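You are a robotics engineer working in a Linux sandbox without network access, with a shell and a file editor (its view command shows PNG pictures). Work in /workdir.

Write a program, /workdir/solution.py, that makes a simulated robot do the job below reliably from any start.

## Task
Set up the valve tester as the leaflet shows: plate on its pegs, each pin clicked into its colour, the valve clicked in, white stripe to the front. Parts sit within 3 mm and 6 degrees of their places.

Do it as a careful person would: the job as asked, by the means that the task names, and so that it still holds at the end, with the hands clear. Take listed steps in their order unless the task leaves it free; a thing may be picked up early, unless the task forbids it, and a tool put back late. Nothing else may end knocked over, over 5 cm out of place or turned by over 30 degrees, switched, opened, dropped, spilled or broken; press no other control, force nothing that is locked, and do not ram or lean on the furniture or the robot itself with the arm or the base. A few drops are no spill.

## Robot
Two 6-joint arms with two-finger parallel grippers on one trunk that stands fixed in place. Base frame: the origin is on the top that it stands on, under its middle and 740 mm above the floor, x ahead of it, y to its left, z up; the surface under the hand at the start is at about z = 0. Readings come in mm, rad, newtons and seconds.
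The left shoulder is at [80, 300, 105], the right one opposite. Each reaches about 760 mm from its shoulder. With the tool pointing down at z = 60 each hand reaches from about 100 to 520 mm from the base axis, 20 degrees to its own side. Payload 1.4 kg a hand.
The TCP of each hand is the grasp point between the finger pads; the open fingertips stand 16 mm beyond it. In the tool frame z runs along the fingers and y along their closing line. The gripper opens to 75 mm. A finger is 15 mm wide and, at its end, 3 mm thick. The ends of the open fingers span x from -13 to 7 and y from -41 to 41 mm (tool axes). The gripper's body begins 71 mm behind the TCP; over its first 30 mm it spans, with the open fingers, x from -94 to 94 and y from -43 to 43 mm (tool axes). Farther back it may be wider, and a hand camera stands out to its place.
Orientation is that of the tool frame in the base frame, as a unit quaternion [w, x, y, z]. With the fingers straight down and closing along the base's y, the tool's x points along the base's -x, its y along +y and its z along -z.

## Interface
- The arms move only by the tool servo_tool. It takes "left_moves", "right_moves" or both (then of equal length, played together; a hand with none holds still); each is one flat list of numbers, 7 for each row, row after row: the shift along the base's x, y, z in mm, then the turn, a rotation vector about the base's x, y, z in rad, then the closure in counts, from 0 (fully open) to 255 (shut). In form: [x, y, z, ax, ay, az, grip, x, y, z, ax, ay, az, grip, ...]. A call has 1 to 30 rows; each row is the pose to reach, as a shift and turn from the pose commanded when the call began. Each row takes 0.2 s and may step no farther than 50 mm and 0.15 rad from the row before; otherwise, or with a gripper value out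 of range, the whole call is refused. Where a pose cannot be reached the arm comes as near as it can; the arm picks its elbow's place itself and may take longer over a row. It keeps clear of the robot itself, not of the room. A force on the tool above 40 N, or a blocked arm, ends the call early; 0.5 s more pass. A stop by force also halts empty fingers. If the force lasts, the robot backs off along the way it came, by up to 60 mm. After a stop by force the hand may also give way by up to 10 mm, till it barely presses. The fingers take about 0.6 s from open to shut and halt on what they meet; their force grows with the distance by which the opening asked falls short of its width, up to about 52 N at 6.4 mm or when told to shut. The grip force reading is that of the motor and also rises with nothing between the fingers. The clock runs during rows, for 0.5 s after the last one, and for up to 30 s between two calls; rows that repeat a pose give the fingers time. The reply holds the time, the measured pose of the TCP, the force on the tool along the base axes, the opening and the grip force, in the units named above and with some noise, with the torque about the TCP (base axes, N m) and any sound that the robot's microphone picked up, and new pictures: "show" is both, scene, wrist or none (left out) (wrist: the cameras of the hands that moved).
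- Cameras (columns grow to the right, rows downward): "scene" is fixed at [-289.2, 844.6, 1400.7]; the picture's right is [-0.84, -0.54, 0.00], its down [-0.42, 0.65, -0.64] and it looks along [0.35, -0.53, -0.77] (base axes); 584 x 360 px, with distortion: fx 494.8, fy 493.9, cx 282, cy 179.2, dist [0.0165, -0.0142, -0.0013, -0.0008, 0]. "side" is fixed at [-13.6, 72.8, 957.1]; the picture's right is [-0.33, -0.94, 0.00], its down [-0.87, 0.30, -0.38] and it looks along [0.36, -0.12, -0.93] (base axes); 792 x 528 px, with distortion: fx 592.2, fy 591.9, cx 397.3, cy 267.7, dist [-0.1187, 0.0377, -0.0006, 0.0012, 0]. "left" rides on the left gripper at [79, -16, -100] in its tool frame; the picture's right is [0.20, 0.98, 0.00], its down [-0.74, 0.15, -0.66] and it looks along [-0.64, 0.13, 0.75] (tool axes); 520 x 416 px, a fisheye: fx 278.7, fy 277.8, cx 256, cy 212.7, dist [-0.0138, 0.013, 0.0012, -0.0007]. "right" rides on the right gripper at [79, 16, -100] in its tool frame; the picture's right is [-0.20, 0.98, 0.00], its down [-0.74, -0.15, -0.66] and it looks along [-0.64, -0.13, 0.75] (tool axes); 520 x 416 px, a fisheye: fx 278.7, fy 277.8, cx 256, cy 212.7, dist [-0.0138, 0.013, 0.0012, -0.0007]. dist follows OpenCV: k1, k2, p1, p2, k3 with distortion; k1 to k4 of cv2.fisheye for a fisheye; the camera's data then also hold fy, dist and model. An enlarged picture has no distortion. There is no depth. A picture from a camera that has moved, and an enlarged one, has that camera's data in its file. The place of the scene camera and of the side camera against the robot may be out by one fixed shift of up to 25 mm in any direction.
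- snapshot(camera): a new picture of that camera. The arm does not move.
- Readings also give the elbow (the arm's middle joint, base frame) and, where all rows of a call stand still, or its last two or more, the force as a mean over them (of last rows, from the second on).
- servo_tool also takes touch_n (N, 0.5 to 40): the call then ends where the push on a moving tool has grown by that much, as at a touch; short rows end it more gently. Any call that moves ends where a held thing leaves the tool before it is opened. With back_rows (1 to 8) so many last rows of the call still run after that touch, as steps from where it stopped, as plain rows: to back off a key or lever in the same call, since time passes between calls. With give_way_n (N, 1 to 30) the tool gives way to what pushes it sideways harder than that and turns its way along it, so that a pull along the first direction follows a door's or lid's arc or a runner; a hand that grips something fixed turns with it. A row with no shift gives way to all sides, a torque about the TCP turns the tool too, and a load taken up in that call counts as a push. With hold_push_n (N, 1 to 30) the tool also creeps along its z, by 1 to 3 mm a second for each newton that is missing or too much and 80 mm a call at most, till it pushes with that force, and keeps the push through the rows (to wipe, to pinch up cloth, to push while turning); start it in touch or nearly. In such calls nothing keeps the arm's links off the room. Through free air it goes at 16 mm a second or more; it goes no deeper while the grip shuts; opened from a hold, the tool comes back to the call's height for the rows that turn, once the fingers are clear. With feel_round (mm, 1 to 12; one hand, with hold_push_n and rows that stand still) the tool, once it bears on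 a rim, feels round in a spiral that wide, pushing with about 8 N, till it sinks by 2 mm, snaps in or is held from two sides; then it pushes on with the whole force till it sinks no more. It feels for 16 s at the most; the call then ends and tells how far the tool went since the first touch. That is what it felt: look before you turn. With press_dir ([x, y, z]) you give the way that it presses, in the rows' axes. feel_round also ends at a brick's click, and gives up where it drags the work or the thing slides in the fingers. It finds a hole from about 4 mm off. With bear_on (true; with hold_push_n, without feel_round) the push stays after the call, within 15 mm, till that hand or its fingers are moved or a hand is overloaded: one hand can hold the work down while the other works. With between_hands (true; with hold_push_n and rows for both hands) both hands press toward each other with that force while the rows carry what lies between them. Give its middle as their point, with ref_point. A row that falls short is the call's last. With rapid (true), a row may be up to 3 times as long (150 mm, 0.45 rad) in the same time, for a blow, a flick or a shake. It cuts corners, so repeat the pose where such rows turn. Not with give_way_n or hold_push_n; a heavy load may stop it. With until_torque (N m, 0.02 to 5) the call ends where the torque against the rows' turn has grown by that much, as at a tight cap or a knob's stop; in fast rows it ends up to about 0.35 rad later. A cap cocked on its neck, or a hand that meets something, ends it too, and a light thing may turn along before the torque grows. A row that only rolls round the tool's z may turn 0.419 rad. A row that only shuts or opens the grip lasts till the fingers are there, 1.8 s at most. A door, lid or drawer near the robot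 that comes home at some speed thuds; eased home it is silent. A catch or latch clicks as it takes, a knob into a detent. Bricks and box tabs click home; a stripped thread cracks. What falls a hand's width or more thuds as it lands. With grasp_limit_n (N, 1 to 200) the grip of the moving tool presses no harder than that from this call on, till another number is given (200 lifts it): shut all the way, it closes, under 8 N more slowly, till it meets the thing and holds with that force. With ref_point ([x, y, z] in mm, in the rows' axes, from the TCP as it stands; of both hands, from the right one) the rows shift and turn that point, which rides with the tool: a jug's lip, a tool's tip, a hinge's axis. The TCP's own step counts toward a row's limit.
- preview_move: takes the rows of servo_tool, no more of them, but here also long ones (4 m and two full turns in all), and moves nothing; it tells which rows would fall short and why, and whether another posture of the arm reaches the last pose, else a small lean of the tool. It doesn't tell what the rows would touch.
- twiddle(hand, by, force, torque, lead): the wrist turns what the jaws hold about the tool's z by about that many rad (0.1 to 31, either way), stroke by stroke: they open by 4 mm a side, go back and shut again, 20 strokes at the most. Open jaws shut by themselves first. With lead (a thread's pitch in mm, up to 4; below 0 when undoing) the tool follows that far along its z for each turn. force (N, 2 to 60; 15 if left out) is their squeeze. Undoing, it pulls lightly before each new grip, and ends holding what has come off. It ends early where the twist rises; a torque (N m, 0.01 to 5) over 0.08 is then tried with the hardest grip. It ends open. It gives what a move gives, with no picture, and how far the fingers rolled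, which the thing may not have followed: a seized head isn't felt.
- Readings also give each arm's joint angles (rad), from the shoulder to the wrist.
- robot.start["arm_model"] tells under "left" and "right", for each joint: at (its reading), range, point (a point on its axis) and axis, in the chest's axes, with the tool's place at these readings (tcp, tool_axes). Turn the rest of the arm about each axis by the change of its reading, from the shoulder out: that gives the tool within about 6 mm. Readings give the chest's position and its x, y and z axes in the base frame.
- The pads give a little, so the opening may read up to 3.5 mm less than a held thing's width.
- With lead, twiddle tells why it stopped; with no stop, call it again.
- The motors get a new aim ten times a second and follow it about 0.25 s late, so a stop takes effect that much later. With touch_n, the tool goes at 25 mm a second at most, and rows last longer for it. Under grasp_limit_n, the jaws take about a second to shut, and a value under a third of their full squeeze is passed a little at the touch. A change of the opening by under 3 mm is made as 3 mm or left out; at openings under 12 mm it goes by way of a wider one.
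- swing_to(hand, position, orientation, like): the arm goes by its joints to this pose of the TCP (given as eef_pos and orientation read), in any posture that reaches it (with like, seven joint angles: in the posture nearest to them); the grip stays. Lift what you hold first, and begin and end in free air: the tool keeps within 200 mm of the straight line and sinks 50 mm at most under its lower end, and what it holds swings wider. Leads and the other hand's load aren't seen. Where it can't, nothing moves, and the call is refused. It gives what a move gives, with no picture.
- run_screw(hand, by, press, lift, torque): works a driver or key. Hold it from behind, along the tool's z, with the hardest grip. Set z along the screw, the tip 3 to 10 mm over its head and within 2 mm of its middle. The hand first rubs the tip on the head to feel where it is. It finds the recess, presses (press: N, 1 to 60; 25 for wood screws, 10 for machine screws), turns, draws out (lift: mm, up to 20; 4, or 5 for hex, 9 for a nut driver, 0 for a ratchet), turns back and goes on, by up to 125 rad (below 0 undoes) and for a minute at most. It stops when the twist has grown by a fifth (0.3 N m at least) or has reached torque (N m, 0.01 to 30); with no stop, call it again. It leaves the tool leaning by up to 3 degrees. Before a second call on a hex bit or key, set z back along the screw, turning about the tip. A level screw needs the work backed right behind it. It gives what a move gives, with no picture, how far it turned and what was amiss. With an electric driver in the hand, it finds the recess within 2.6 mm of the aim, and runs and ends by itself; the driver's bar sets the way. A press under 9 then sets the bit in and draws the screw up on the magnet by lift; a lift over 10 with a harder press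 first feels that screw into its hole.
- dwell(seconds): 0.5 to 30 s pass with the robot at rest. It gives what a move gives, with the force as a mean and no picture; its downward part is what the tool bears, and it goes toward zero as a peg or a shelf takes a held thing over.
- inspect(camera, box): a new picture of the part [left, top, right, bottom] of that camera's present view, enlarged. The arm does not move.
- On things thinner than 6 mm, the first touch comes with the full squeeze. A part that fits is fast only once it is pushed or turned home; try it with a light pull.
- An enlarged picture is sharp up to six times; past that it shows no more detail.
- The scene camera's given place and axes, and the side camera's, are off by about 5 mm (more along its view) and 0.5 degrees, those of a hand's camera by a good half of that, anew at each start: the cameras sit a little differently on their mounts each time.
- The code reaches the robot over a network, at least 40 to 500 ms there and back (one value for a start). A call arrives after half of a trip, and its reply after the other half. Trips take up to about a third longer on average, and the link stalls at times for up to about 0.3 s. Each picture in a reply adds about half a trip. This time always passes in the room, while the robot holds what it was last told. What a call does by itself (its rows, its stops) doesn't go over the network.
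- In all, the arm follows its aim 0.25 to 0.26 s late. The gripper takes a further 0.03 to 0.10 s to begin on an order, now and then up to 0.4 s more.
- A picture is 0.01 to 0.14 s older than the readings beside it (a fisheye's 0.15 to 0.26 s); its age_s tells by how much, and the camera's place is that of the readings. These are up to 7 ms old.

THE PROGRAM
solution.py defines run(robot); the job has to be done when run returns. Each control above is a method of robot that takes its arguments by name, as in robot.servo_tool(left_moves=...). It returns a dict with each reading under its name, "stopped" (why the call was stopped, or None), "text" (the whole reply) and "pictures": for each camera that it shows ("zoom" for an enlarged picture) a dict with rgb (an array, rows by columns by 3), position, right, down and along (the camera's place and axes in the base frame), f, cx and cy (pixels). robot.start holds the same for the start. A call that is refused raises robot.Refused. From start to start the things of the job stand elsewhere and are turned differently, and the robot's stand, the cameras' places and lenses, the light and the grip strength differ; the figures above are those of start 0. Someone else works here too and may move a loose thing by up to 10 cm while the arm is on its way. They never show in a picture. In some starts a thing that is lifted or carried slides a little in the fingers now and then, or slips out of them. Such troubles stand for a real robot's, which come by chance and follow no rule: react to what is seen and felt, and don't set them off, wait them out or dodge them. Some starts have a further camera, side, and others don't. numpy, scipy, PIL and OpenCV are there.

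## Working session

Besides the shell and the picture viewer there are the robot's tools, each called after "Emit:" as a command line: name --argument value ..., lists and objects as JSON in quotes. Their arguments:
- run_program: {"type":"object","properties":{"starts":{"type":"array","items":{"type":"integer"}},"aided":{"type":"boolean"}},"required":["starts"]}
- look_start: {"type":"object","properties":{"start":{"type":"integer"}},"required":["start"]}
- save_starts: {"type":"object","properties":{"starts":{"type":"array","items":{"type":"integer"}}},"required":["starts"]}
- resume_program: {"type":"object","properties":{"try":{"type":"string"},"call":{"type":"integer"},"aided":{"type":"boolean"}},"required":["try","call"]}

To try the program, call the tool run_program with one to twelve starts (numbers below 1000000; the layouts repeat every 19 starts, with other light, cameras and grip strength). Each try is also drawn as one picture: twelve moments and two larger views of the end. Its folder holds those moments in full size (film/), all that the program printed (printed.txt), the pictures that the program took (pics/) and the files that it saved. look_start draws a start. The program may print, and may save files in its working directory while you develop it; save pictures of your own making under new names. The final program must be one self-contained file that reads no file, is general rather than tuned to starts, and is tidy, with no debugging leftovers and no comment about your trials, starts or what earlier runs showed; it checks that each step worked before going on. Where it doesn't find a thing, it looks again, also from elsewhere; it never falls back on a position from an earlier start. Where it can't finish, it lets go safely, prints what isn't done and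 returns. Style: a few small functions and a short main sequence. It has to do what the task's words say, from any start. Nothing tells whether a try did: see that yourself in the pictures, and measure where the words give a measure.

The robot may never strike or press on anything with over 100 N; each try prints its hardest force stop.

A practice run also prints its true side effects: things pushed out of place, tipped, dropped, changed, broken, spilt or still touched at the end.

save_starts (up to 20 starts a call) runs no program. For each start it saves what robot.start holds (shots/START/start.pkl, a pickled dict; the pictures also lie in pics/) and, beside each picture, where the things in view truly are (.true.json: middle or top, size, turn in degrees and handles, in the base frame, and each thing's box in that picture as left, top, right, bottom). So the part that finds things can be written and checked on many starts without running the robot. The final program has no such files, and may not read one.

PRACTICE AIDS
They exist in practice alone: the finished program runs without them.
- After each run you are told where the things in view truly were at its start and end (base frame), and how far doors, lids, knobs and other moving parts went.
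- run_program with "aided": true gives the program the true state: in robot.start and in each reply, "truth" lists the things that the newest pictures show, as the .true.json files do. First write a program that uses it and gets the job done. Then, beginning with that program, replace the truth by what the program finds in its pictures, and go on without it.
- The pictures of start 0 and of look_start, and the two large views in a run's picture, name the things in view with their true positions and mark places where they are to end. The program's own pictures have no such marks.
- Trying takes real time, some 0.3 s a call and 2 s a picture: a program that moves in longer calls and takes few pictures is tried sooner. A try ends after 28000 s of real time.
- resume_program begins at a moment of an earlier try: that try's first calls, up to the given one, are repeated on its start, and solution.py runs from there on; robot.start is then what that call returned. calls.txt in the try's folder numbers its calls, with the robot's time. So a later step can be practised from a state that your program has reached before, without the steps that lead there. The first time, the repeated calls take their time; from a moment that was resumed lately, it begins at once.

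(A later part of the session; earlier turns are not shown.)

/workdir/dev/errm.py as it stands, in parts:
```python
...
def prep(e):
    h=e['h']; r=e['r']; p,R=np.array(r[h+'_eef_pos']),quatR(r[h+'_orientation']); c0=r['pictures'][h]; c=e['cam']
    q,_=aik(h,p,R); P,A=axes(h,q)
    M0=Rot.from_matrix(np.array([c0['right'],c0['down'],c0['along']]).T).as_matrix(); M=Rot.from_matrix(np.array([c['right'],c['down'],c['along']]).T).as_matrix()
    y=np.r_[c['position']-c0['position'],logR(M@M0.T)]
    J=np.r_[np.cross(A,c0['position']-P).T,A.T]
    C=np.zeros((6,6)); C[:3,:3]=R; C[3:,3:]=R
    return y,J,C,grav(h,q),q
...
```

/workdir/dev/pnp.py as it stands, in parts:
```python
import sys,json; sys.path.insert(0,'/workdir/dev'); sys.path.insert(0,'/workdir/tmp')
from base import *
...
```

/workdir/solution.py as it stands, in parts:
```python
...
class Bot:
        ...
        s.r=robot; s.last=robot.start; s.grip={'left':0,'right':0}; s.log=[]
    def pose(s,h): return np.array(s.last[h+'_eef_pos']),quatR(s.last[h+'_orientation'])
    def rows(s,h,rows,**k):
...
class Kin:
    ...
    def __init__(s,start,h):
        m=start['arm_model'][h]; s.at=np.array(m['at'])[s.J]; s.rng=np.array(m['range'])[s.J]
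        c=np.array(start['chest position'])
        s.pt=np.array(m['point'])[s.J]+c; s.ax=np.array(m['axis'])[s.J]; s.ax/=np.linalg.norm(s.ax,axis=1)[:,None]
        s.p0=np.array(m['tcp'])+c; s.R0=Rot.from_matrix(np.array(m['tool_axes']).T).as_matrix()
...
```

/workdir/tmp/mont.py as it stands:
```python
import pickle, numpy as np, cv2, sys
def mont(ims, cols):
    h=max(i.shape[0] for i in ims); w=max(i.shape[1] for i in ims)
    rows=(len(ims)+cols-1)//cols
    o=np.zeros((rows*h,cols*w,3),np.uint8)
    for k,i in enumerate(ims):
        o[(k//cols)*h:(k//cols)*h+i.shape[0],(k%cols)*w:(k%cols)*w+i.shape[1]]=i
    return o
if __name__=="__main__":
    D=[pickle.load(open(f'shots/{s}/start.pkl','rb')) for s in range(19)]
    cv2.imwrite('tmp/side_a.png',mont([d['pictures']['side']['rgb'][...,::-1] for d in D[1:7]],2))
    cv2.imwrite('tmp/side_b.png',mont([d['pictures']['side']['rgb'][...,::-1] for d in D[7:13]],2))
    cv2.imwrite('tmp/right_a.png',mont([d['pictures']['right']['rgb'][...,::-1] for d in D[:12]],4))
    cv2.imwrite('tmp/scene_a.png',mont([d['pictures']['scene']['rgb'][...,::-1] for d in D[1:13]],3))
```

```bash
cd /workdir; cat runs/006_start0/out.txt
```

```text
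dwell [ 0.   0.  -0.2]
dwell [ 0.   0.  -0.3]
dwell [-0.1  0.  -0.5]
dwell [-0.1  0.1 -0.6]
zero [-0.1  0.1 -0.7] 16.7
zero [-0.2  0.1 -0.8] 17.9
zero [-0.2  0.1 -0.8] 19.2
zero [-0.2  0.1 -0.9] 20.5
zero [-0.2  0.1 -1. ] 21.8
zero [-0.2  0.1 -1.1] 23.0
zero [-0.3  0.1 -1.1] 24.2
zero [-0.2  0.1 -0.9] 25.4
zero8 [-0.2  0.1 -1.1] 28.2
zero8 [-0.2  0.1 -1.2] 31.1
zero8 [-0.3  0.1 -1.4] 33.9
zero8 [-0.7  0.1 -1.6] 36.8
dwell [-0.7  0.1 -1.7]
dwell [-0.7  0.1 -1.8]
dwell [-0.7  0.1 -1.9]
dwell [-0.7  0.1 -1.9]
g1 [2.9 2.7 1.2 1.3 1.  1.3 1.7 1.5 1.1 1.6] [1.7 1.6 1.2 0.9 1.  1.2 1.7 1.5 0.8 0.8]
g1 [2.1 0.9 0.9 0.9 1.3 1.2 1.2 1.1 1.  1.2] [2.1 0.7 0.6 0.6 0.5 0.6 0.3 0.4 0.4 0.9]
g1 [4.7 3.6 1.8 1.7 1.7 1.2 1.6 1.5 1.4 0.5] [2.7 1.  1.4 1.7 1.7 0.8 0.4 0.7 0.4 0.3]
g.6 [6.6 2.9 2.3 2.3 1.  1.4 2.  1.9 1.6 1.4] [3.1 0.7 1.  1.2 0.7 0.2 0.9 0.7 0.5 0.2]
g.6 [10.2  2.5  1.3  1.4  1.3  1.7  1.6  1.5  0.9  0.9] [5.1 2.4 1.2 1.2 1.  1.6 1.6 1.5 0.9 0.9]
g.6 [6.8 1.9 1.8 1.5 1.3 1.3 0.8 0.6 0.8 0.6] [6.  0.7 0.7 0.7 0.6 0.8 0.8 0.6 0.8 0.5]
g1hold [3.7 1.5 1.5 1.5 0.8 0.6 0.6 0.7 0.5 0.5] [1.5 0.6 0.9 0.7 0.4 0.4 0.4 0.7 0.4 0.4]
g1hold [0.7 1.8 1.5 0.5 0.6 0.3 0.3 1.1 0.6 0.7] [0.7 1.3 1.1 0.4 0.6 0.3 0.3 1.1 0.6 0.5]
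g1hold [4.3 4.2 2.7 1.7 0.9 0.9 0.8 0.6 3.8 3.7] [2.3 1.4 0.6 0.8 0.5 0.5 0.4 0.4 1.6 1.6]
touch [5.2 1.8 1.8 1.6 1.6 1.6 1.4 1.2 2.  1.5] [5.2 0.5 1.7 1.6 1.6 1.6 1.4 1.2 0.9 0.9]
touch [3.  0.3 0.7 0.6 0.5 0.5 0.4 0.4 0.4 0.3] [3.  0.2 0.5 0.4 0.3 0.2 0.2 0.2 0.3 0.1]
touch [0.8 2.4 2.2 1.3 1.3 1.2 0.7 0.9 1.  0.9] [0.2 1.4 1.1 0.8 0.9 0.8 0.5 0.8 0.6 0.4]
down [-0.3  0.3  0. ] [1.4, -0.3, -0.3]
down [-0.4  0.8  0.1] [2.4, 1.9, 1.5]
down [ 0.1  1.2 -0.3] [2.2, 2.9, 2.2]
down [ 0.1  1.1 -2.7] [1.1, 0.5, 1.3]
down [-0.6  0.4 -4.6] [3.5, 2.8, 2.1]
down [-0.2  1.3 -6.3] [2.2, 1.2, 2.1]
down [-0.5  1.4 -8.3] [4.0, 2.0, 3.1]
down [ -0.7   1.4 -11.3] [2.8, 1.2, 2.5]
down [ 0.  -0.1  0.2] [2.2, 3.9, 2.5]
down [-1.3 -1.4 -1.8] [2.1, 3.5, 2.5]
down [-2.2 -2.8 -3.6] [2.5, 2.6, 2.1]
down [-2.  -2.5 -5. ] [2.2, 1.6, 2.4]
down [-2.3 -3.  -6.9] [2.7, 3.2, 1.7]
down [-1.8 -2.3 -8.5] [2.3, 3.1, 2.2]
down [ -2.1  -2.6 -10.3] [2.0, 4.0, 4.5]
down [ -2.   -2.6 -11.9] [-0.8, -0.1, -1.0]
down [ 0.1 -0.1  0. ] [0.6, 0.8, 0.2]
down [ 0.  -0.2 -0.2] [0.6, 1.1, 2.1]
down [-1.2 -1.3 -3.9] [0.4, 0.7, 2.1]
down [-0.5 -1.3 -5.6] [0.3, 0.5, 3.9]
down [-0.9 -0.5 -6.2] [0.0, 0.7, 2.0]
down [-0.6  0.  -9. ] [1.9, -0.1, 2.2]
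down [ -1.3  -0.4 -12.1] [1.4, 1.2, 2.2]
down [ -1.4  -0.9 -14.6] [1.6, 0.3, 3.0]
```

```bash
cd /workdir; mkdir -p src; cat > src/00_head.py <<'E'
"""Sets up the valve tester: plate on its pegs, pins in their colours, valve in its socket.

Lengths are in mm, angles in rad unless marked; a pose is a 4 x 4 matrix in the base frame.
"""
from itertools import permutations, product

import cv2
import numpy as np
from scipy.optimize import least_squares
from scipy.spatial.transform import Rotation

E
cat > src/10_geom.py <<'E'
# ---------------------------------------------------------------- geometry

X, Y, Z = np.eye(3)
DEG = np.pi / 180


class Trouble(Exception):
    """A step did not work."""


def pose(shift=(0, 0, 0), turn=(0, 0, 0)):
    T = np.eye(4)
    T[:3, :3], T[:3, 3] = cv2.Rodrigues(np.array(turn, float))[0], shift
    return T


def rot(axis, angle):
    return pose(turn=axis * angle)


def apply(T, points):
    return np.asarray(points) @ T[:3, :3].T + T[:3, 3]


def inv(T):
    return np.linalg.inv(T)


def unit(v):
    return v / (np.linalg.norm(v, axis=-1, keepdims=True) + 1e-12)


def turn_of(T):
    return Rotation.from_matrix(T[:3, :3]).as_rotvec()


def change(old, new):
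    """Shift and turn, along the base axes, that take one pose to another."""
    return np.r_[new[:3, 3] - old[:3, 3], turn_of(new @ inv(old))]


def changed(T, step):
    new = pose(turn=step[3:]) @ T
    new[:3, 3] = T[:3, 3] + step[:3]
    return new


def shifted(T, shift):
    return pose(shift) @ T


def heading_of(v):
    return np.arctan2(v[1], v[0])


def hand_pose(point, heading, tilt):
    """Fingers down, then tilted so that they point towards the heading."""
    return pose(point) @ rot(Z, heading) @ rot(Y, np.pi - tilt)


E
cat > src/20_view.py <<'E'
# ---------------------------------------------------------------- pictures

class View:
    """An enlarged (pinhole) picture and the pose of its camera."""

    def __init__(self, picture, camera):
        self.rgb = np.asarray(picture["rgb"], np.float32)
        self.f, self.centre = picture["f"], np.array([picture["cx"], picture["cy"]])
        self.camera = camera

    def project(self, points):
        local = apply(inv(self.camera), points)
        return local[..., :2] / np.maximum(local[..., 2:], 1) * self.f + self.centre

    def on_level(self, pixels, z):
        flat = (np.atleast_2d(pixels) - self.centre) / self.f
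        rays = np.c_[flat, np.ones(len(flat))] @ self.camera[:3, :3].T
        return self.camera[:3, 3] + rays * (z - self.camera[2, 3]) / np.minimum(rays[:, 2:], -1e-3)

    def colours(self, pixels):
        """Colours at these pixels; NaN outside the picture."""
        grid = np.asarray(pixels, np.float32).reshape(-1, pixels.shape[-2], 2)
        found = cv2.remap(self.rgb, grid, None, cv2.INTER_LINEAR, borderValue=(np.nan,) * 3)
        return found.reshape(*pixels.shape[:-1], 3)


def camera_pose(picture):
    axes = np.array([picture["right"], picture["down"], picture["along"]]).T
    return pose(picture["position"], Rotation.from_matrix(axes).as_rotvec())


E
cat > src/30_arm.py <<'E'
# ---------------------------------------------------------------- arms

UPPER_ARM, FOREARM, WRIST_LINK, ELBOW_CRANK = 264.0, 252.2, 74.2, 0.240
WRIST_TO_TCP = pose((44.6, 0, 165.8))
JOINT_LIMITS = np.array([[-2.58, 2.58], [-1.53, 2.05], [0.04, 3.05], [-1.53, 1.53], [-1.53, 1.53], [-2.05, 2.05]])
ERROR_SIZES = np.r_[0.02, 0.015, 0.015, 0.05, 0.05, 0.03, 4, 4, 4, 0.006, 0.006, 0.006, 2, 2, 1]


class Arm:
    """One arm with its camera. Its poses are true ones: the readings less the errors found so far."""
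    latest = None

    def __init__(self, robot, side):
        self.robot, self.side, self.grip = robot, side, 0
        self.base = np.add(robot.start["chest position"], robot.start["arm_model"][side]["point"][0]) * (1, 1, 0)
        self.base[2] = robot.start["chest position"][2]
        self.errors = np.zeros(15)      # joint zeros, camera shift and turn, base shift
        self.lens = robot.start["pictures"][side]
        Arm.latest = robot.start
        self.given_mount = inv(self.reading()) @ camera_pose(self.lens)

    def forward(self, q):
        swing, shoulder, elbow, wrist, lean, roll = q
        fore, tilt = shoulder + elbow - ELBOW_CRANK, np.pi - shoulder - elbow - wrist
        out = 20 + UPPER_ARM * np.sin(shoulder) + FOREARM * np.sin(fore) + WRIST_LINK * np.sin(tilt)
        up = UPPER_ARM * np.cos(shoulder) + FOREARM * np.cos(fore) - WRIST_LINK * np.cos(tilt)
        return (pose(self.base, Z * swing) @ pose((out, 0, up), -Y * tilt) @ rot(X, lean) @ rot(Z, roll)
                @ rot(Y, np.pi) @ WRIST_TO_TCP)

    def joints(self, T):
        wrist = T @ inv(WRIST_TO_TCP)
        x, y, z = wrist[:3, 3] - self.base
        swing = np.arctan2(y, x)
        local = rot(Z, -swing) @ wrist
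        tilt, lean = np.arctan2(local[0, 2], -local[2, 2]), np.arcsin(local[1, 2])
        roll = heading_of((rot(X, -lean) @ rot(Y, tilt) @ local @ rot(Y, np.pi))[:, 0])
        out, up = np.hypot(x, y) - 20 - WRIST_LINK * np.sin(tilt), z + WRIST_LINK * np.cos(tilt)
        bend = np.arccos(np.clip((out**2 + up**2 - UPPER_ARM**2 - FOREARM**2) / (2 * UPPER_ARM * FOREARM), -1, 1))
        shoulder = np.arctan2(out, up) - np.arctan2(FOREARM * np.sin(bend), UPPER_ARM + FOREARM * np.cos(bend))
        elbow = bend + ELBOW_CRANK
        return np.array([swing, shoulder, elbow, np.pi - tilt - shoulder - elbow, lean, roll])

    def motor_angles(self, T):
        return self.joints(shifted(T, -self.errors[12:])) - self.errors[:6]

    def margin(self, T):
        """How far the joints stay from their ends, and the elbow from being straight."""
        q = self.motor_angles(T)
        return min((q - JOINT_LIMITS[:, 0]).min(), (JOINT_LIMITS[:, 1] - q).min(), q[2] - 0.5)

    def reading(self):
        w, x, y, z = Arm.latest[self.side + "_orientation"]
        return pose(Arm.latest[self.side + "_eef_pos"], Rotation.from_quat([x, y, z, w]).as_rotvec())

    def corrected(self, reading):
        return shifted(self.forward(self.joints(reading) + self.errors[:6]), self.errors[12:])

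    def tool(self):
        return self.corrected(self.reading())

    def mount(self):
        return self.given_mount @ pose(self.errors[6:9], self.errors[9:12])

    def width(self):
        return Arm.latest[self.side + "_gripper_width"]

    def play(self, steps, **options):
        """Runs rows given as shifts and turns from the present command."""
        moves = [float(v) for step in steps for v in (*step, self.grip)]
        Arm.latest = self.robot.servo_tool(**{self.side + "_moves": moves}, **options)
        return Arm.latest

    def follow(self, path, **options):
        now = self.reading()
        return self.play([change(now, self.forward(self.motor_angles(T))) for T in path], **options)

    def line(self, goal, pace=25, **options):
        """Straight to the goal, so many mm a row."""
        start = self.tool()
        step = change(start, goal)
        rows = int(np.clip(max(np.linalg.norm(step[:3]) / pace, np.linalg.norm(step[3:]) / 0.1) + 1, 1, 28))
        return self.follow([changed(start, step * k / rows) for k in range(1, rows + 1)] + [goal], **options)

    def arc(self, goal, start=None):
        """The poses on the way to the goal when all joints turn evenly."""
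        start = self.tool() if start is None else start
        q0, q1 = self.motor_angles(start), self.motor_angles(goal)
        far = np.linalg.norm(change(start, goal) / (32, 32, 32, 0.11, 0.11, 0.11))
        rows = int(max(far, np.abs(q1 - q0).max() / 0.08)) + 1
        return [shifted(self.forward(q + self.errors[:6]), self.errors[12:]) for q in np.linspace(q0, q1, rows + 1)[1:]]

    def swing(self, goal):
        path = self.arc(goal) + [goal]
        for first in range(0, len(path), 30):
            self.follow(path[first:first + 30])

    def settle(self, goal, within=1.0, tries=6):
        """Works off what the joints' friction leaves."""
        for _ in range(tries):
            step = change(self.tool(), goal)
            if np.linalg.norm(step[:3]) < within and np.linalg.norm(step[3:]) < DEG:
                break
            self.follow([goal] * 3)

    def set_opening(self, width, **options):
        self.grip = int(np.clip(round(255 * (1 - width / 75)), 0, 255))
        self.play([np.zeros(6)] * 2, **options)

    def look(self, point, radius):
        """An enlarged picture of what lies within the radius of a point."""
        local = apply(inv(self.tool() @ self.mount()), point)
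        f, (rows, columns) = self.lens["f"], self.lens["rgb"].shape[:2]
        off_axis = np.arctan2(np.hypot(*local[:2]), local[2])
        middle = (self.lens["cx"], self.lens["cy"]) + unit(local[:2]) * off_axis * f
        half = np.clip(f * np.arctan2(radius, np.linalg.norm(local)), 30, 150)
        middle = np.clip(middle, half, (columns - half, rows - half))
        box = [int(v) for v in (*(middle - half), *(middle + half))]
        picture = self.robot.inspect(camera=self.side, box=box)["pictures"]["zoom"]
        reading = camera_pose(picture) @ inv(self.given_mount)
        view = View(picture, self.corrected(reading) @ self.mount())
        view.reading, view.tool = reading, self.corrected(reading)
        return view

    def watching(self, point, heading, elevation, distance, above=18 * DEG):
        """The tool pose from which the camera sees a point so far above the fingertips."""
        tool = hand_pose((0, 0, 0), heading, np.pi / 2 - elevation - (38 * DEG - above))
        sight = apply(rot(Z, heading) @ rot(Y, elevation), X)
        return shifted(tool, point - distance * sight - (tool @ self.mount())[:3, 3])


E
cat > src/50_tester.py <<'E'
# ---------------------------------------------------------------- the tester and the arms' errors

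def jack_spots(view):
    """Middles of the bright brass rings on a dark ground."""
    light = view.rgb[..., :2].mean(2)
    ground = cv2.medianBlur(light.astype(np.uint8), 21).astype(np.float32)
    rise = np.clip((light - ground) / (0.6 * ground + 25), 0, 1)
    brass = (rise > 0.6) & (view.rgb[..., 2] < 0.85 * view.rgb[..., 0]) & (ground < 140)
    spots = []
    for outline in cv2.findContours(brass.astype(np.uint8), cv2.RETR_EXTERNAL, cv2.CHAIN_APPROX_NONE)[0]:
        hull = cv2.convexHull(outline)
        if 15 < cv2.contourArea(hull) < 3000:
            disc = cv2.fillConvexPoly(np.zeros_like(light), hull, 1)
            if (disc * brass).sum() < 0.95 * disc.sum():
                m = cv2.moments(np.maximum(cv2.dilate(disc, None) * rise, cv2.erode(disc, None)))
                spots.append((m["m10"] / m["m00"], m["m01"] / m["m00"]))
    return np.array(spots).reshape(-1, 2)


def match_jacks(points):
    """For each jack the index of its point, or -1; the points lie roughly as seen from above."""
    best, grid = np.full(len(JACKS), -1), JACKS[:, :2]
    gaps = np.linalg.norm(points[:, None] - points, axis=2)
    for middle in range(len(points)):
        for a, b in permutations(np.flatnonzero(abs(gaps[middle] - 26) < 8), 2):
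            axes = (points[[a, b]] - points[middle]) / 26
            if np.linalg.det(axes) < 0.6 or axes[1, 1] < 0.3:
                continue
            guess = points[middle] + (grid - (0, 13)) @ axes
            for tolerance in (6, 4, 2):
                misses = np.linalg.norm(guess[:, None] - points, axis=2)
                hit = misses.min(1) < tolerance
                warp = cv2.findHomography(grid[hit], points[misses.argmin(1)[hit]])[0] if hit.sum() > 8 else None
                if warp is None:
                    break
                guess = cv2.perspectiveTransform(grid[None], warp)[0]
            else:
                if hit.sum() > (best >= 0).sum():
                    best = np.where(hit, misses.argmin(1), -1)
    return best


def find_jacks(view):
    """The tester's pose as this view has it, or None."""
    spots = jack_spots(view)
    points = view.on_level(spots, BLOCK_TOP)[:, :2]
    index = match_jacks(points)
    seen = index >= 0
    if seen.sum() < 16:
        return None
    (cos, _, x), (sin, _, y) = cv2.estimateAffinePartial2D(JACKS[seen, :2], points[index[seen]], method=cv2.LMEDS)[0]
    guess = pose((x, y, BLOCK_TOP), Z * np.arctan2(sin, cos))
    fit = least_squares(lambda step: (view.project(apply(changed(guess, step), JACKS[seen])) - spots[index[seen]]).ravel(),
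                        np.zeros(6), x_scale=(1, 1, 1, 0.01, 0.01, 0.01), loss="soft_l1", f_scale=0.2)
    return changed(guess, fit.x) if np.median(abs(fit.fun)) < 0.3 else None


def calibrate(arms, sightings, tester):
    """Finds the errors that make all sightings (arm, reading, tester in the camera) agree; returns the tester."""
    def placed(values):
        for arm, errors in zip(arms, values[3:].reshape(len(arms), -1)):
            arm.errors = errors * ERROR_SIZES
        return pose((*values[:2], BLOCK_TOP), Z * values[2])

    def misfit(values):
        T = placed(values)
        gaps = [change(T, arm.corrected(reading) @ arm.mount() @ seen) / (0.8, 0.8, 0.8, 0.003, 0.003, 0.003)
                for arm, reading, seen in sightings]
        return np.r_[np.ravel(gaps), values[3:]]

    start = np.r_[tester[:2, 3], heading_of(tester[:, 0]), np.ravel([arm.errors / ERROR_SIZES for arm in arms])]
    return placed(least_squares(misfit, start, loss="soft_l1", f_scale=2).x)


E
cat > src/05_kit.py <<'E'
# ---------------------------------------------------------------- the kit
# The tester's frame lies on the middle of its jack block, x to the back, y to the left.

BLOCK_TOP = 99.0
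JACKS = np.array([(x, y, 0.0) for x in (-26, 0, 26) for y in (-65, -39, -13, 13, 39, 65)])

E
cat > dev/harness.py <<'E'

import pickle as _pk
np.set_printoptions(precision=2, suppress=True, linewidth=170)
_f = open('out.txt', 'w')
def P(*a):
    print(f"[{Arm.latest['time']:.0f}]" if Arm.latest else '', *a, file=_f, flush=True)
def keep(name, v, **k):
    d = dict(v.__dict__); d['rgb'] = d['rgb'].astype(np.uint8); d.update(k)
    _pk.dump(d, open(name + '.pkl', 'wb')); cv2.imwrite(name + '.png', d['rgb'][..., ::-1])
E
cat > dev/e4.py <<'E'
def setup(robot):
    L, R = arms = Arm(robot, 'left'), Arm(robot, 'right')
    for a in arms:
        a.line(shifted(a.tool(), (0, 0, 25)))
        a.swing(hand_pose((300, a.base[1], 250), 0, 30 * DEG))
    sight = []; T = pose((320, 0, BLOCK_TOP))
    for a, s in ((L, -1), (R, 1)):
        for i, (hd, el, d, ab) in enumerate(((45, 42, 300, 18), (0, 50, 210, 20), (95, 62, 210, 22), (50, 30, 230, 25), (-10, 35, 250, 15))):
            g = a.watching(T[:3, 3], s * hd * DEG, el * DEG, d, ab * DEG)
            P(a.side, i, g[:3, 3], a.motor_angles(g), a.margin(g))
            if a.margin(g) < .05: continue
            a.swing(g)
            v = a.look(T[:3, 3], 170 if not sight else 100)
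            t = find_jacks(v)
            if t is None: P('none'); keep(f'fail{a.side}{i}', v); continue
            sight.append((a, v.reading, inv(v.camera) @ t))
            T = calibrate(arms, sight, t if len(sight) == 1 else T)
            P(change(T, t), T[:3, 3])
        a.swing(hand_pose((300, a.base[1], 250), 0, 30 * DEG))
    for a in arms: P(a.side, np.degrees(a.errors[:6]), a.errors[6:9], np.degrees(a.errors[9:12]), a.errors[12:])
    for a, rd, seen in sight: P(a.side, change(T, a.corrected(rd) @ a.mount() @ seen) * [1, 1, 1, 57, 57, 57])
    return L, R, T
def run(robot):
    L, R, T = setup(robot)
    tr = {t['name']: np.array(t['centre']) for t in robot.start['truth']}
    def shot(a, name, p, hd, el, d, rad, ab=22):
        g = a.watching(np.array(p), hd * DEG, el * DEG, d, ab * DEG)
        P(name, g[:3, 3], a.margin(g))
        if a.margin(g) < .03: return
        a.swing(g); 
        for k, r in enumerate(rad): keep(f'{name}_{k}', a.look(np.array(p), r), T=T, p=p)
    for a in (L, R):
        for w in (75, 30, 12):
            a.set_opening(w); keep(f'fing_{a.side}_{w}', a.look(apply(a.tool(), (0, 0, 5)), 50 if w == 75 else 30), w=a.width())
        a.set_opening(75)
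    so = apply(T, (89, -79, 0))
    shot(R, 'sockA', so, 45, 40, 200, (25, 130))
    shot(R, 'sockB', so, 100, 62, 190, (25, 130))
    shot(R, 'pegA', apply(T, (30, -85, 0)), 30, 35, 190, (20, 120))
    R.swing(hand_pose((300, -300, 250), 0, 30 * DEG))
    shot(R, 'valveA', tr['red based valve'], 0, 35, 260, (70, 25))
    keep('valveA_2', R.look(tr['red based valve'] - [0, 0, 35], 25))
    shot(R, 'pinsA', tr['yellow pin'], 0, 50, 230, (25, 100))
    keep('pinsA_2', R.look(tr['green pin'], 28)); keep('pinsA_3', R.look(tr['red pin'], 28))
    shot(R, 'pinsB', tr['red pin'], 80, 80, 220, (28, 100))
    shot(L, 'plateA', tr['punched test plate'], 0, 45, 230, (25, 120))
    shot(L, 'plateB', tr['punched test plate'], -80, 75, 230, (25, 120))
    R.swing(hand_pose((300, -300, 250), 0, 30 * DEG))
    for k, (hd, tl) in enumerate(((0, 25), (90, 25), (90, 80), (45, 25))):
        R.swing(hand_pose((300, -70, 190), hd * DEG, tl * DEG))
        p = apply(R.tool(), (0, 0, -50))
        L.swing(L.watching(p, -90 * DEG, 5 * DEG, 300, 25 * DEG))
        for w in (75, 20):
            R.set_opening(w)
            keep(f'hand{k}_{w}', L.look(p, 130), hand=R.tool(), w=R.width())
        keep(f'hand{k}_tip', L.look(apply(R.tool(), (0, 0, -10)), 40), hand=R.tool(), w=R.width())
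E
cat > mk.sh <<'E'
#!/bin/bash
cd /workdir; cat src/*.py "$@" > solution.py; python3 -m py_compile solution.py && wc -l solution.py
E
chmod +x mk.sh; ./mk.sh dev/harness.py dev/e4.py
```

```text
377 solution.py
```

Emit:
run_program --starts '[0]' --aided true

```text
start 0: the program ran to its end; ended at 164 s after 88 calls; force stops 0; side effects: none; picture: runs/007_start0/film.png
truly, at the start (base frame, mm): punched test plate middle [353.0, 255.0, 21.0], turned -70.0 degrees; red pin middle [283.0, -239.0, 17.0], turned 102.0 degrees; blue pin middle [342.0, -280.0, 34.0], turned -90.0 degrees; black pin middle [292.0, -305.0, 34.0], turned -90.0 degrees; green pin middle [278.0, -204.0, 17.0], turned 35.0 degrees; yellow pin middle [342.0, -230.0, 34.0], turned -90.0 degrees; red based valve middle [422.0, -250.0, 67.0], turned -65.0 degrees; card valve tester middle [362.0, -25.0, 58.0], turned -90.0 degrees; blue job board middle [357.0, -25.0, 16.0], turned -90.0 degrees; valve tester leaflet middle [619.0, 1.0, 133.0], turned -92.0 degrees
truly, at the end (base frame, mm): punched test plate middle [353.0, 255.0, 21.0], turned -70.0 degrees; red pin middle [283.0, -239.0, 17.0], turned 102.0 degrees; blue pin middle [342.0, -280.0, 34.0], turned -90.0 degrees; black pin middle [292.0, -305.0, 34.0], turned -90.0 degrees; green pin middle [278.0, -204.0, 17.0], turned 35.0 degrees; yellow pin middle [342.0, -230.0, 34.0], turned -90.0 degrees; red based valve middle [422.0, -250.0, 67.0], turned -65.0 degrees; card valve tester middle [362.0, -25.0, 58.0], turned -90.0 degrees; blue job board middle [357.0, -25.0, 16.0], turned -90.0 degrees; valve tester leaflet middle [619.0, 1.0, 133.0], turned -92.0 degrees
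```

```bash
cd /workdir; cat runs/007_start0/out.txt
```

```text
[9] left 0 [256.57  86.85 248.71] [-0.83 -0.11  1.45  1.31  0.02  0.04] 0.2184404168383245
[13] [30.89  4.69  2.33  0.02 -0.08  0.02] [308.95 -35.95  99.  ]
[13] left 1 [284.5  -19.23 194.51] [-1.    0.42  1.02  1.44  0.39  0.96] 0.08944601269951935
[18] [-0.   3.8  0.9 -0.   0.  -0. ] [307.83 -37.08  99.  ]
[18] left 2 [327.03 -39.19 200.18] [-0.92  0.87  0.24  1.83 -0.07 -0.74] -0.2974856273314328
[18] left 3 [277.79  28.76 201.79] [-0.9  -0.26  1.92  0.62  0.09  0.  ] 0.9136623208686427
[22] [ 1.22  0.51  1.34 -0.   -0.   -0.  ] [308.51 -36.45  99.  ]
[22] left 4 [222.82 -31.43 196.45] [-1.25  0.36  1.11  1.53  0.62  1.37] -6.983048364617161e-05
[27] right 0 [ 243.72 -123.29  247.73] [ 0.76 -0.23  1.55  1.33  0.01  0.02] 0.19810418225364668
[30] [ 3.97 14.48  0.12  0.04  0.03 -0.02] [318.65 -28.89  99.  ]
[30] right 1 [296.04 -45.08 195.59] [ 0.86  0.22  1.31  1.35 -0.25 -0.86] 0.18043953633001242
[36] [-0.51 -1.7   1.57  0.    0.   -0.  ] [319.75 -27.69  99.  ]
[36] right 2 [335.47 -24.64 200.95] [0.79 0.58 0.75 1.67 0.19 0.81] -0.13523187563316652
[36] right 3 [287.48 -90.93 203.13] [ 0.68 -0.39  2.    0.7   0.17  0.09] 0.8283461884647368
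[40] [ 1.69  0.91  1.55  0.   -0.   -0.  ] [319.31 -27.98  99.  ]
[40] right 4 [236.37 -29.74 196.71] [ 1.13  0.13  1.41  1.43 -0.5  -1.31] 0.09904031982911699
[47] [-0.    0.72  0.92  0.    0.    0.  ] [319.54 -27.76  99.  ]
[52] left [ 1.73  0.01  0.1   2.39 -3.78  1.29] [-2.87  2.48 -2.55] [-0.07 -0.05 -0.05] [0.61 0.62 0.09]
[52] right [ 0.74 -0.38  0.33  0.8  -2.08  1.81] [-0.07  0.42 -4.52] [-0.21  0.08 -0.02] [-0.61 -0.62 -0.01]
[52] left [-0.32 -0.63 -0.9   0.05  0.11 -0.11]
[52] left [-0.29 -0.1   0.08  0.04 -0.04 -0.09]
[52] left [ 0.53  0.63  0.71 -0.17 -0.03  0.26]
[52] right [-0.16  0.15 -0.88 -0.    0.04 -0.01]
[52] right [-0.17 -0.29 -0.15 -0.07  0.04  0.09]
[52] right [ 0.38 -0.14  0.4   0.18 -0.   -0.24]
[52] right [0.06 0.38 0.57 0.02 0.07 0.1 ]
[70] sockA [ 400.33 -137.62  186.33] 0.5973498558050025
[74] sockB [422.99 -92.5  181.8 ] -0.24550835674156146
[74] pegA [ 334.12 -140.34  177.78] 0.7652704122652458
[82] valveA [ 336.89 -266.06  185.93] 0.677770406735235
[84] pinsA [ 309.85 -246.06  147.92] 0.5180176368248242
[88] pinsB [ 304.18 -211.4   121.88] 0.18994995546758564
[95] plateA [308.96 274.33 131.16] 0.6924223353319503
[99] plateB [374.98 241.67 138.42] 0.16347781675844142
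```

```bash
cd /workdir; cat > m.py <<'E'
#!/usr/bin/env python3
# m.py out cols [scale] files...
import sys,cv2,numpy as np,os
sys.path.insert(0,'/workdir/tmp')
from mont import mont
out,cols=sys.argv[1],int(sys.argv[2]); fs=sys.argv[3:]; sc=1
try: sc=float(fs[0]); fs=fs[1:]
except ValueError: pass
ims=[]
for f in fs:
    i=cv2.imread(f)
    if sc!=1: i=cv2.resize(i,None,fx=sc,fy=sc,interpolation=cv2.INTER_AREA if sc<1 else cv2.INTER_CUBIC)
    cv2.putText(i,os.path.basename(f)[:-4],(3,12),0,.45,(0,0,0),3); cv2.putText(i,os.path.basename(f)[:-4],(3,12),0,.45,(0,255,255),1); ims.append(i)
cv2.imwrite(out,mont(ims,cols))
E
chmod +x m.py; cd runs/007_start0; ../../m.py ../../tmp/a.png 3 fing_right_75.png fing_right_30.png fing_right_12.png hand0_75.png hand1_75.png hand1_20.png hand0_tip.png hand1_tip.png hand2_20.png; ../../m.py ../../tmp/b.png 3 sockA_0.png pegA_0.png valveA_0.png valveA_2.png pinsA_0.png pinsA_2.png pinsB_0.png pinsB_1.png plateA_0.png
```

```text
(no output)
```

View /workdir/tmp/a.png

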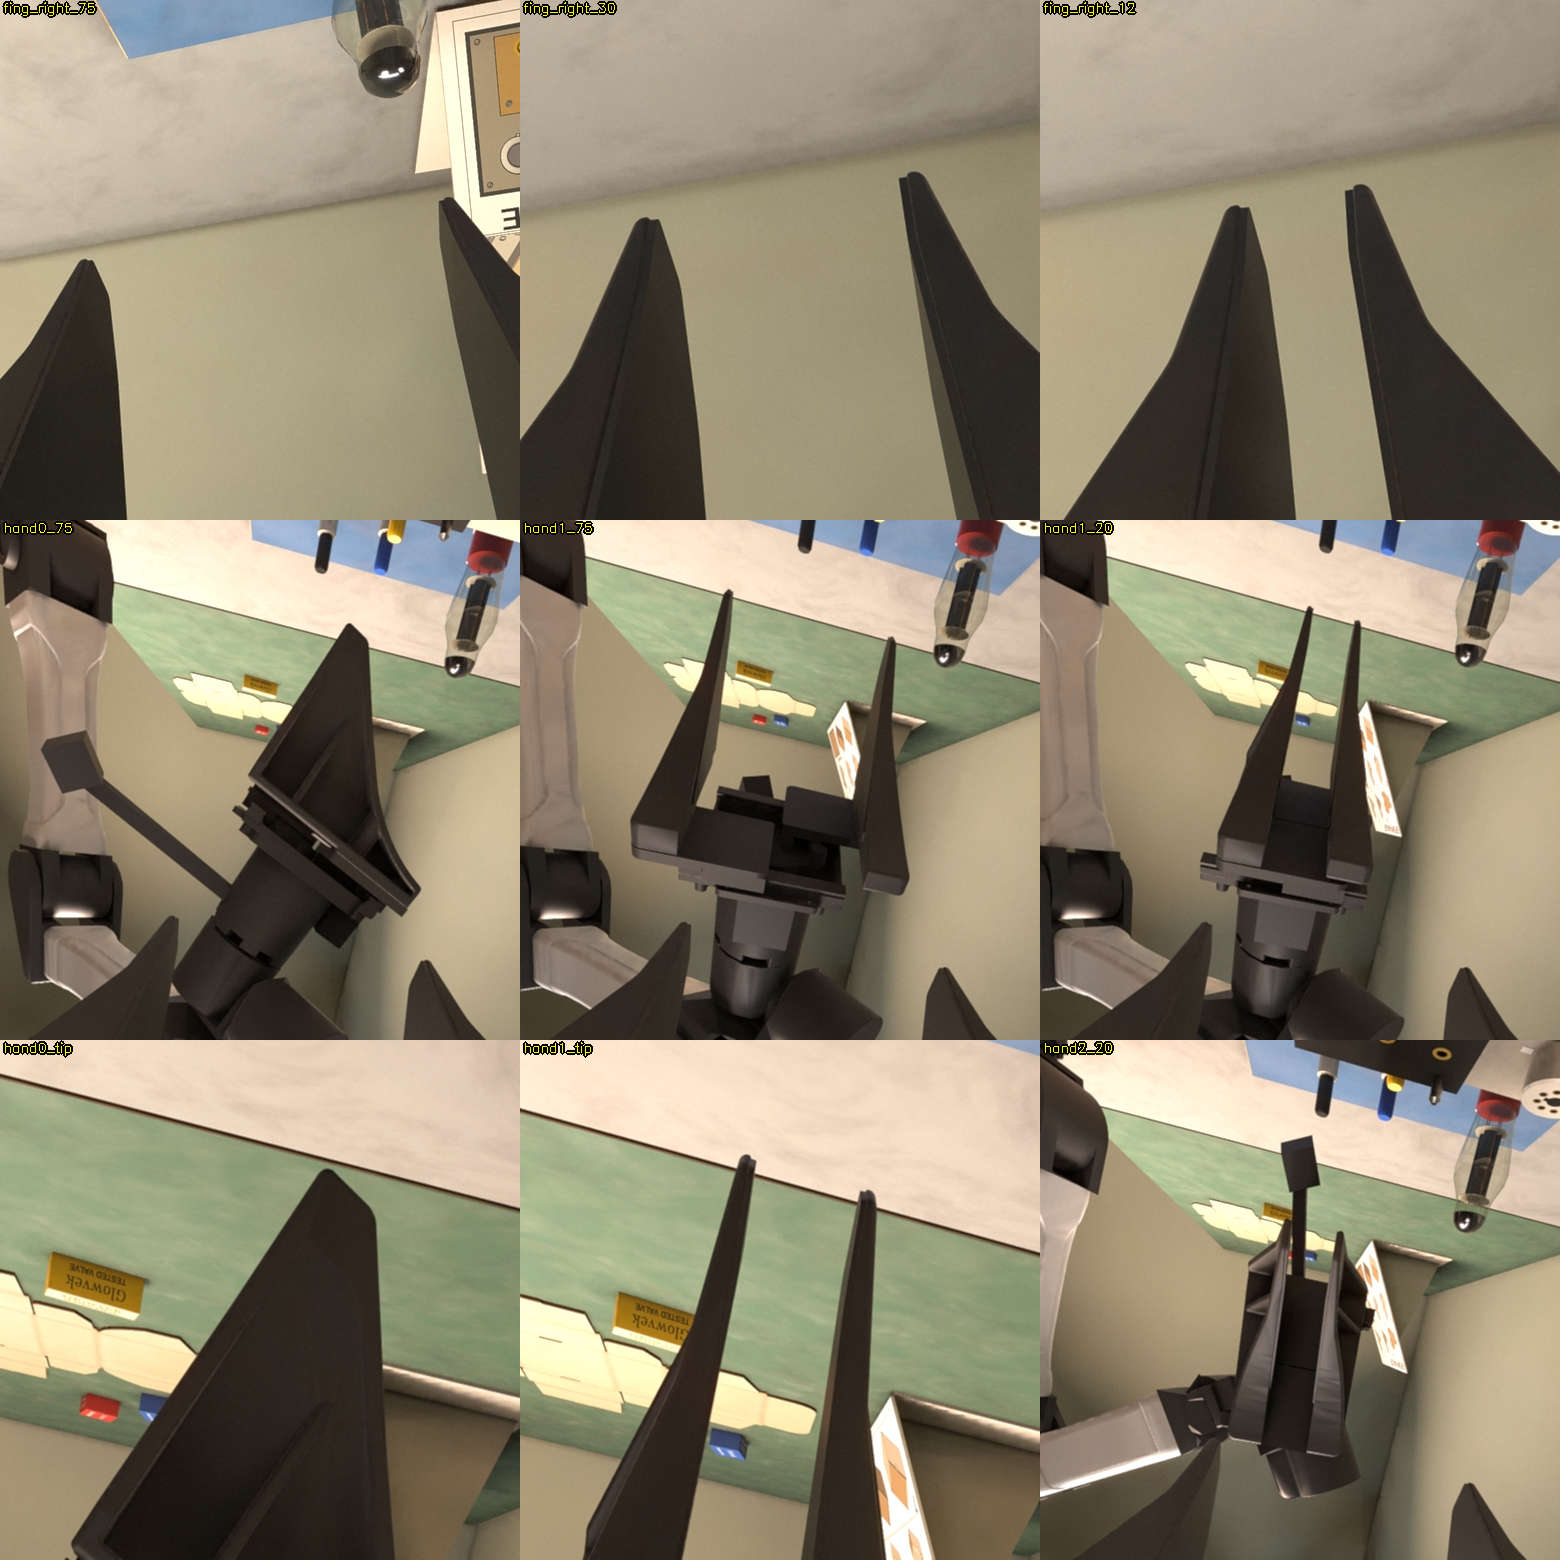

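View /workdir/tmp/b.png

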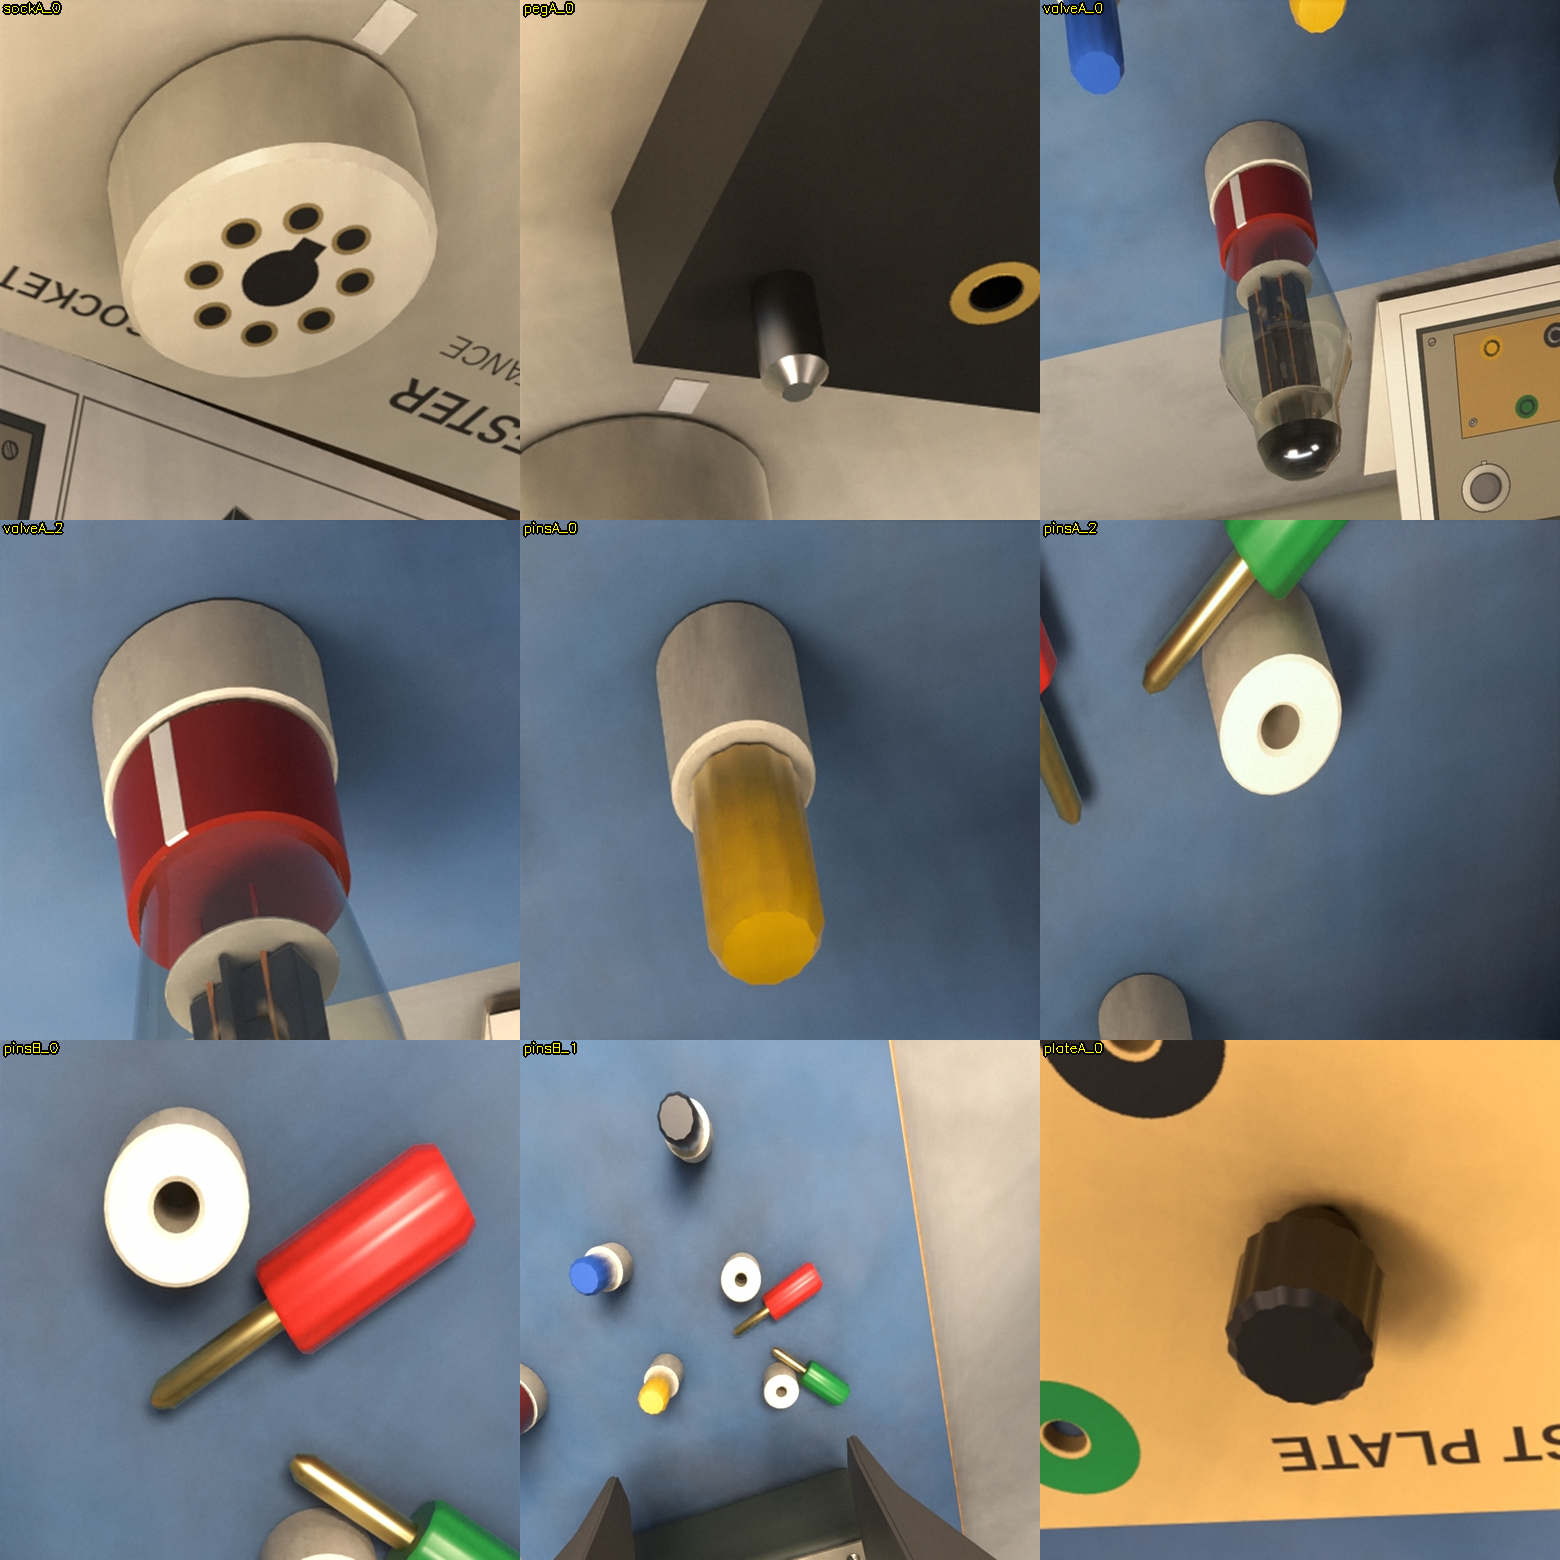

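```bash
cd /workdir; cat > dev/tools.py <<'E'
import glob,pickle,sys,os
sys.path.insert(0,'/workdir/tmp')
from mont import mont
exec(''.join(open(f).read() for f in sorted(glob.glob('/workdir/src/*.py'))))
np.set_printoptions(precision=2, suppress=True, linewidth=170)
def unpack(d):
    v=View.__new__(View); v.__dict__.update(d); v.rgb=v.rgb.astype(np.float32); return v
def load(f): return unpack(pickle.load(open(f,'rb')))
def ortho(v,T,x0,x1,y0,y1,s,step=10,gain=1):
    u,w=np.meshgrid(np.arange(x0,x1,1/s),np.arange(y0,y1,1/s))
    im=np.nan_to_num(v.colours(v.project(apply(T,np.stack([u,w,0*u],-1)))))
    im=np.clip(im*gain,0,255).astype(np.uint8)[...,::-1].copy(); o=im.copy()
    for x in range(int(np.ceil(x0/step))*step,int(x1),step):
        cv2.line(o,(int((x-x0)*s),0),(int((x-x0)*s),9999),(255,255,255),1); cv2.putText(im,str(x),(int((x-x0)*s)+1,10),0,.35,(0,255,255))
    for y in range(int(np.ceil(y0/step))*step,int(y1),step):
        cv2.line(o,(0,int((y-y0)*s)),(9999,int((y-y0)*s)),(255,255,255),1); cv2.putText(im,str(y),(0,int((y-y0)*s)-2),0,.35,(0,255,255))
    return cv2.addWeighted(im,.7,o,.3,0)
def plane(o,a,b):
    T=np.eye(4); T[:3,0]=a; T[:3,1]=b; T[:3,2]=np.cross(a,b); T[:3,3]=o; return T
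E
cat > tmp/t.py <<'E'
exec(open('/workdir/dev/tools.py').read())
d='runs/007_start0/'
ims=[]
v=load(d+'hand0_20.pkl'); ims.append(ortho(v,v.hand@plane((0,10,0),X,Z),-110,110,-190,30,2.6,20,2))
v=load(d+'hand0_tip.pkl'); ims.append(ortho(v,v.hand@plane((0,10,0),X,Z),-35,22,-35,22,10,5,2))
v=load(d+'hand1_20.pkl'); ims.append(ortho(v,v.hand@plane((-60,0,0),Y,Z),-110,110,-190,30,2.6,20,2))
v=load(d+'hand1_tip.pkl'); ims.append(ortho(v,v.hand@plane((-5,0,0),Y,Z),-28,28,-35,22,10,5,2))
cv2.imwrite('tmp/a.png',mont(ims,2))
# finger tips
from collections import OrderedDict
for side in('left','right'):
  for w in (75,30,12): print(side,w,load(d+f'fing_{side}_{w}.pkl').w)
E
python3 tmp/t.py
```

```text
left 75 75.0
left 30 30.1
left 12 12.1
right 75 75.0
right 30 29.9
right 12 12.1
```

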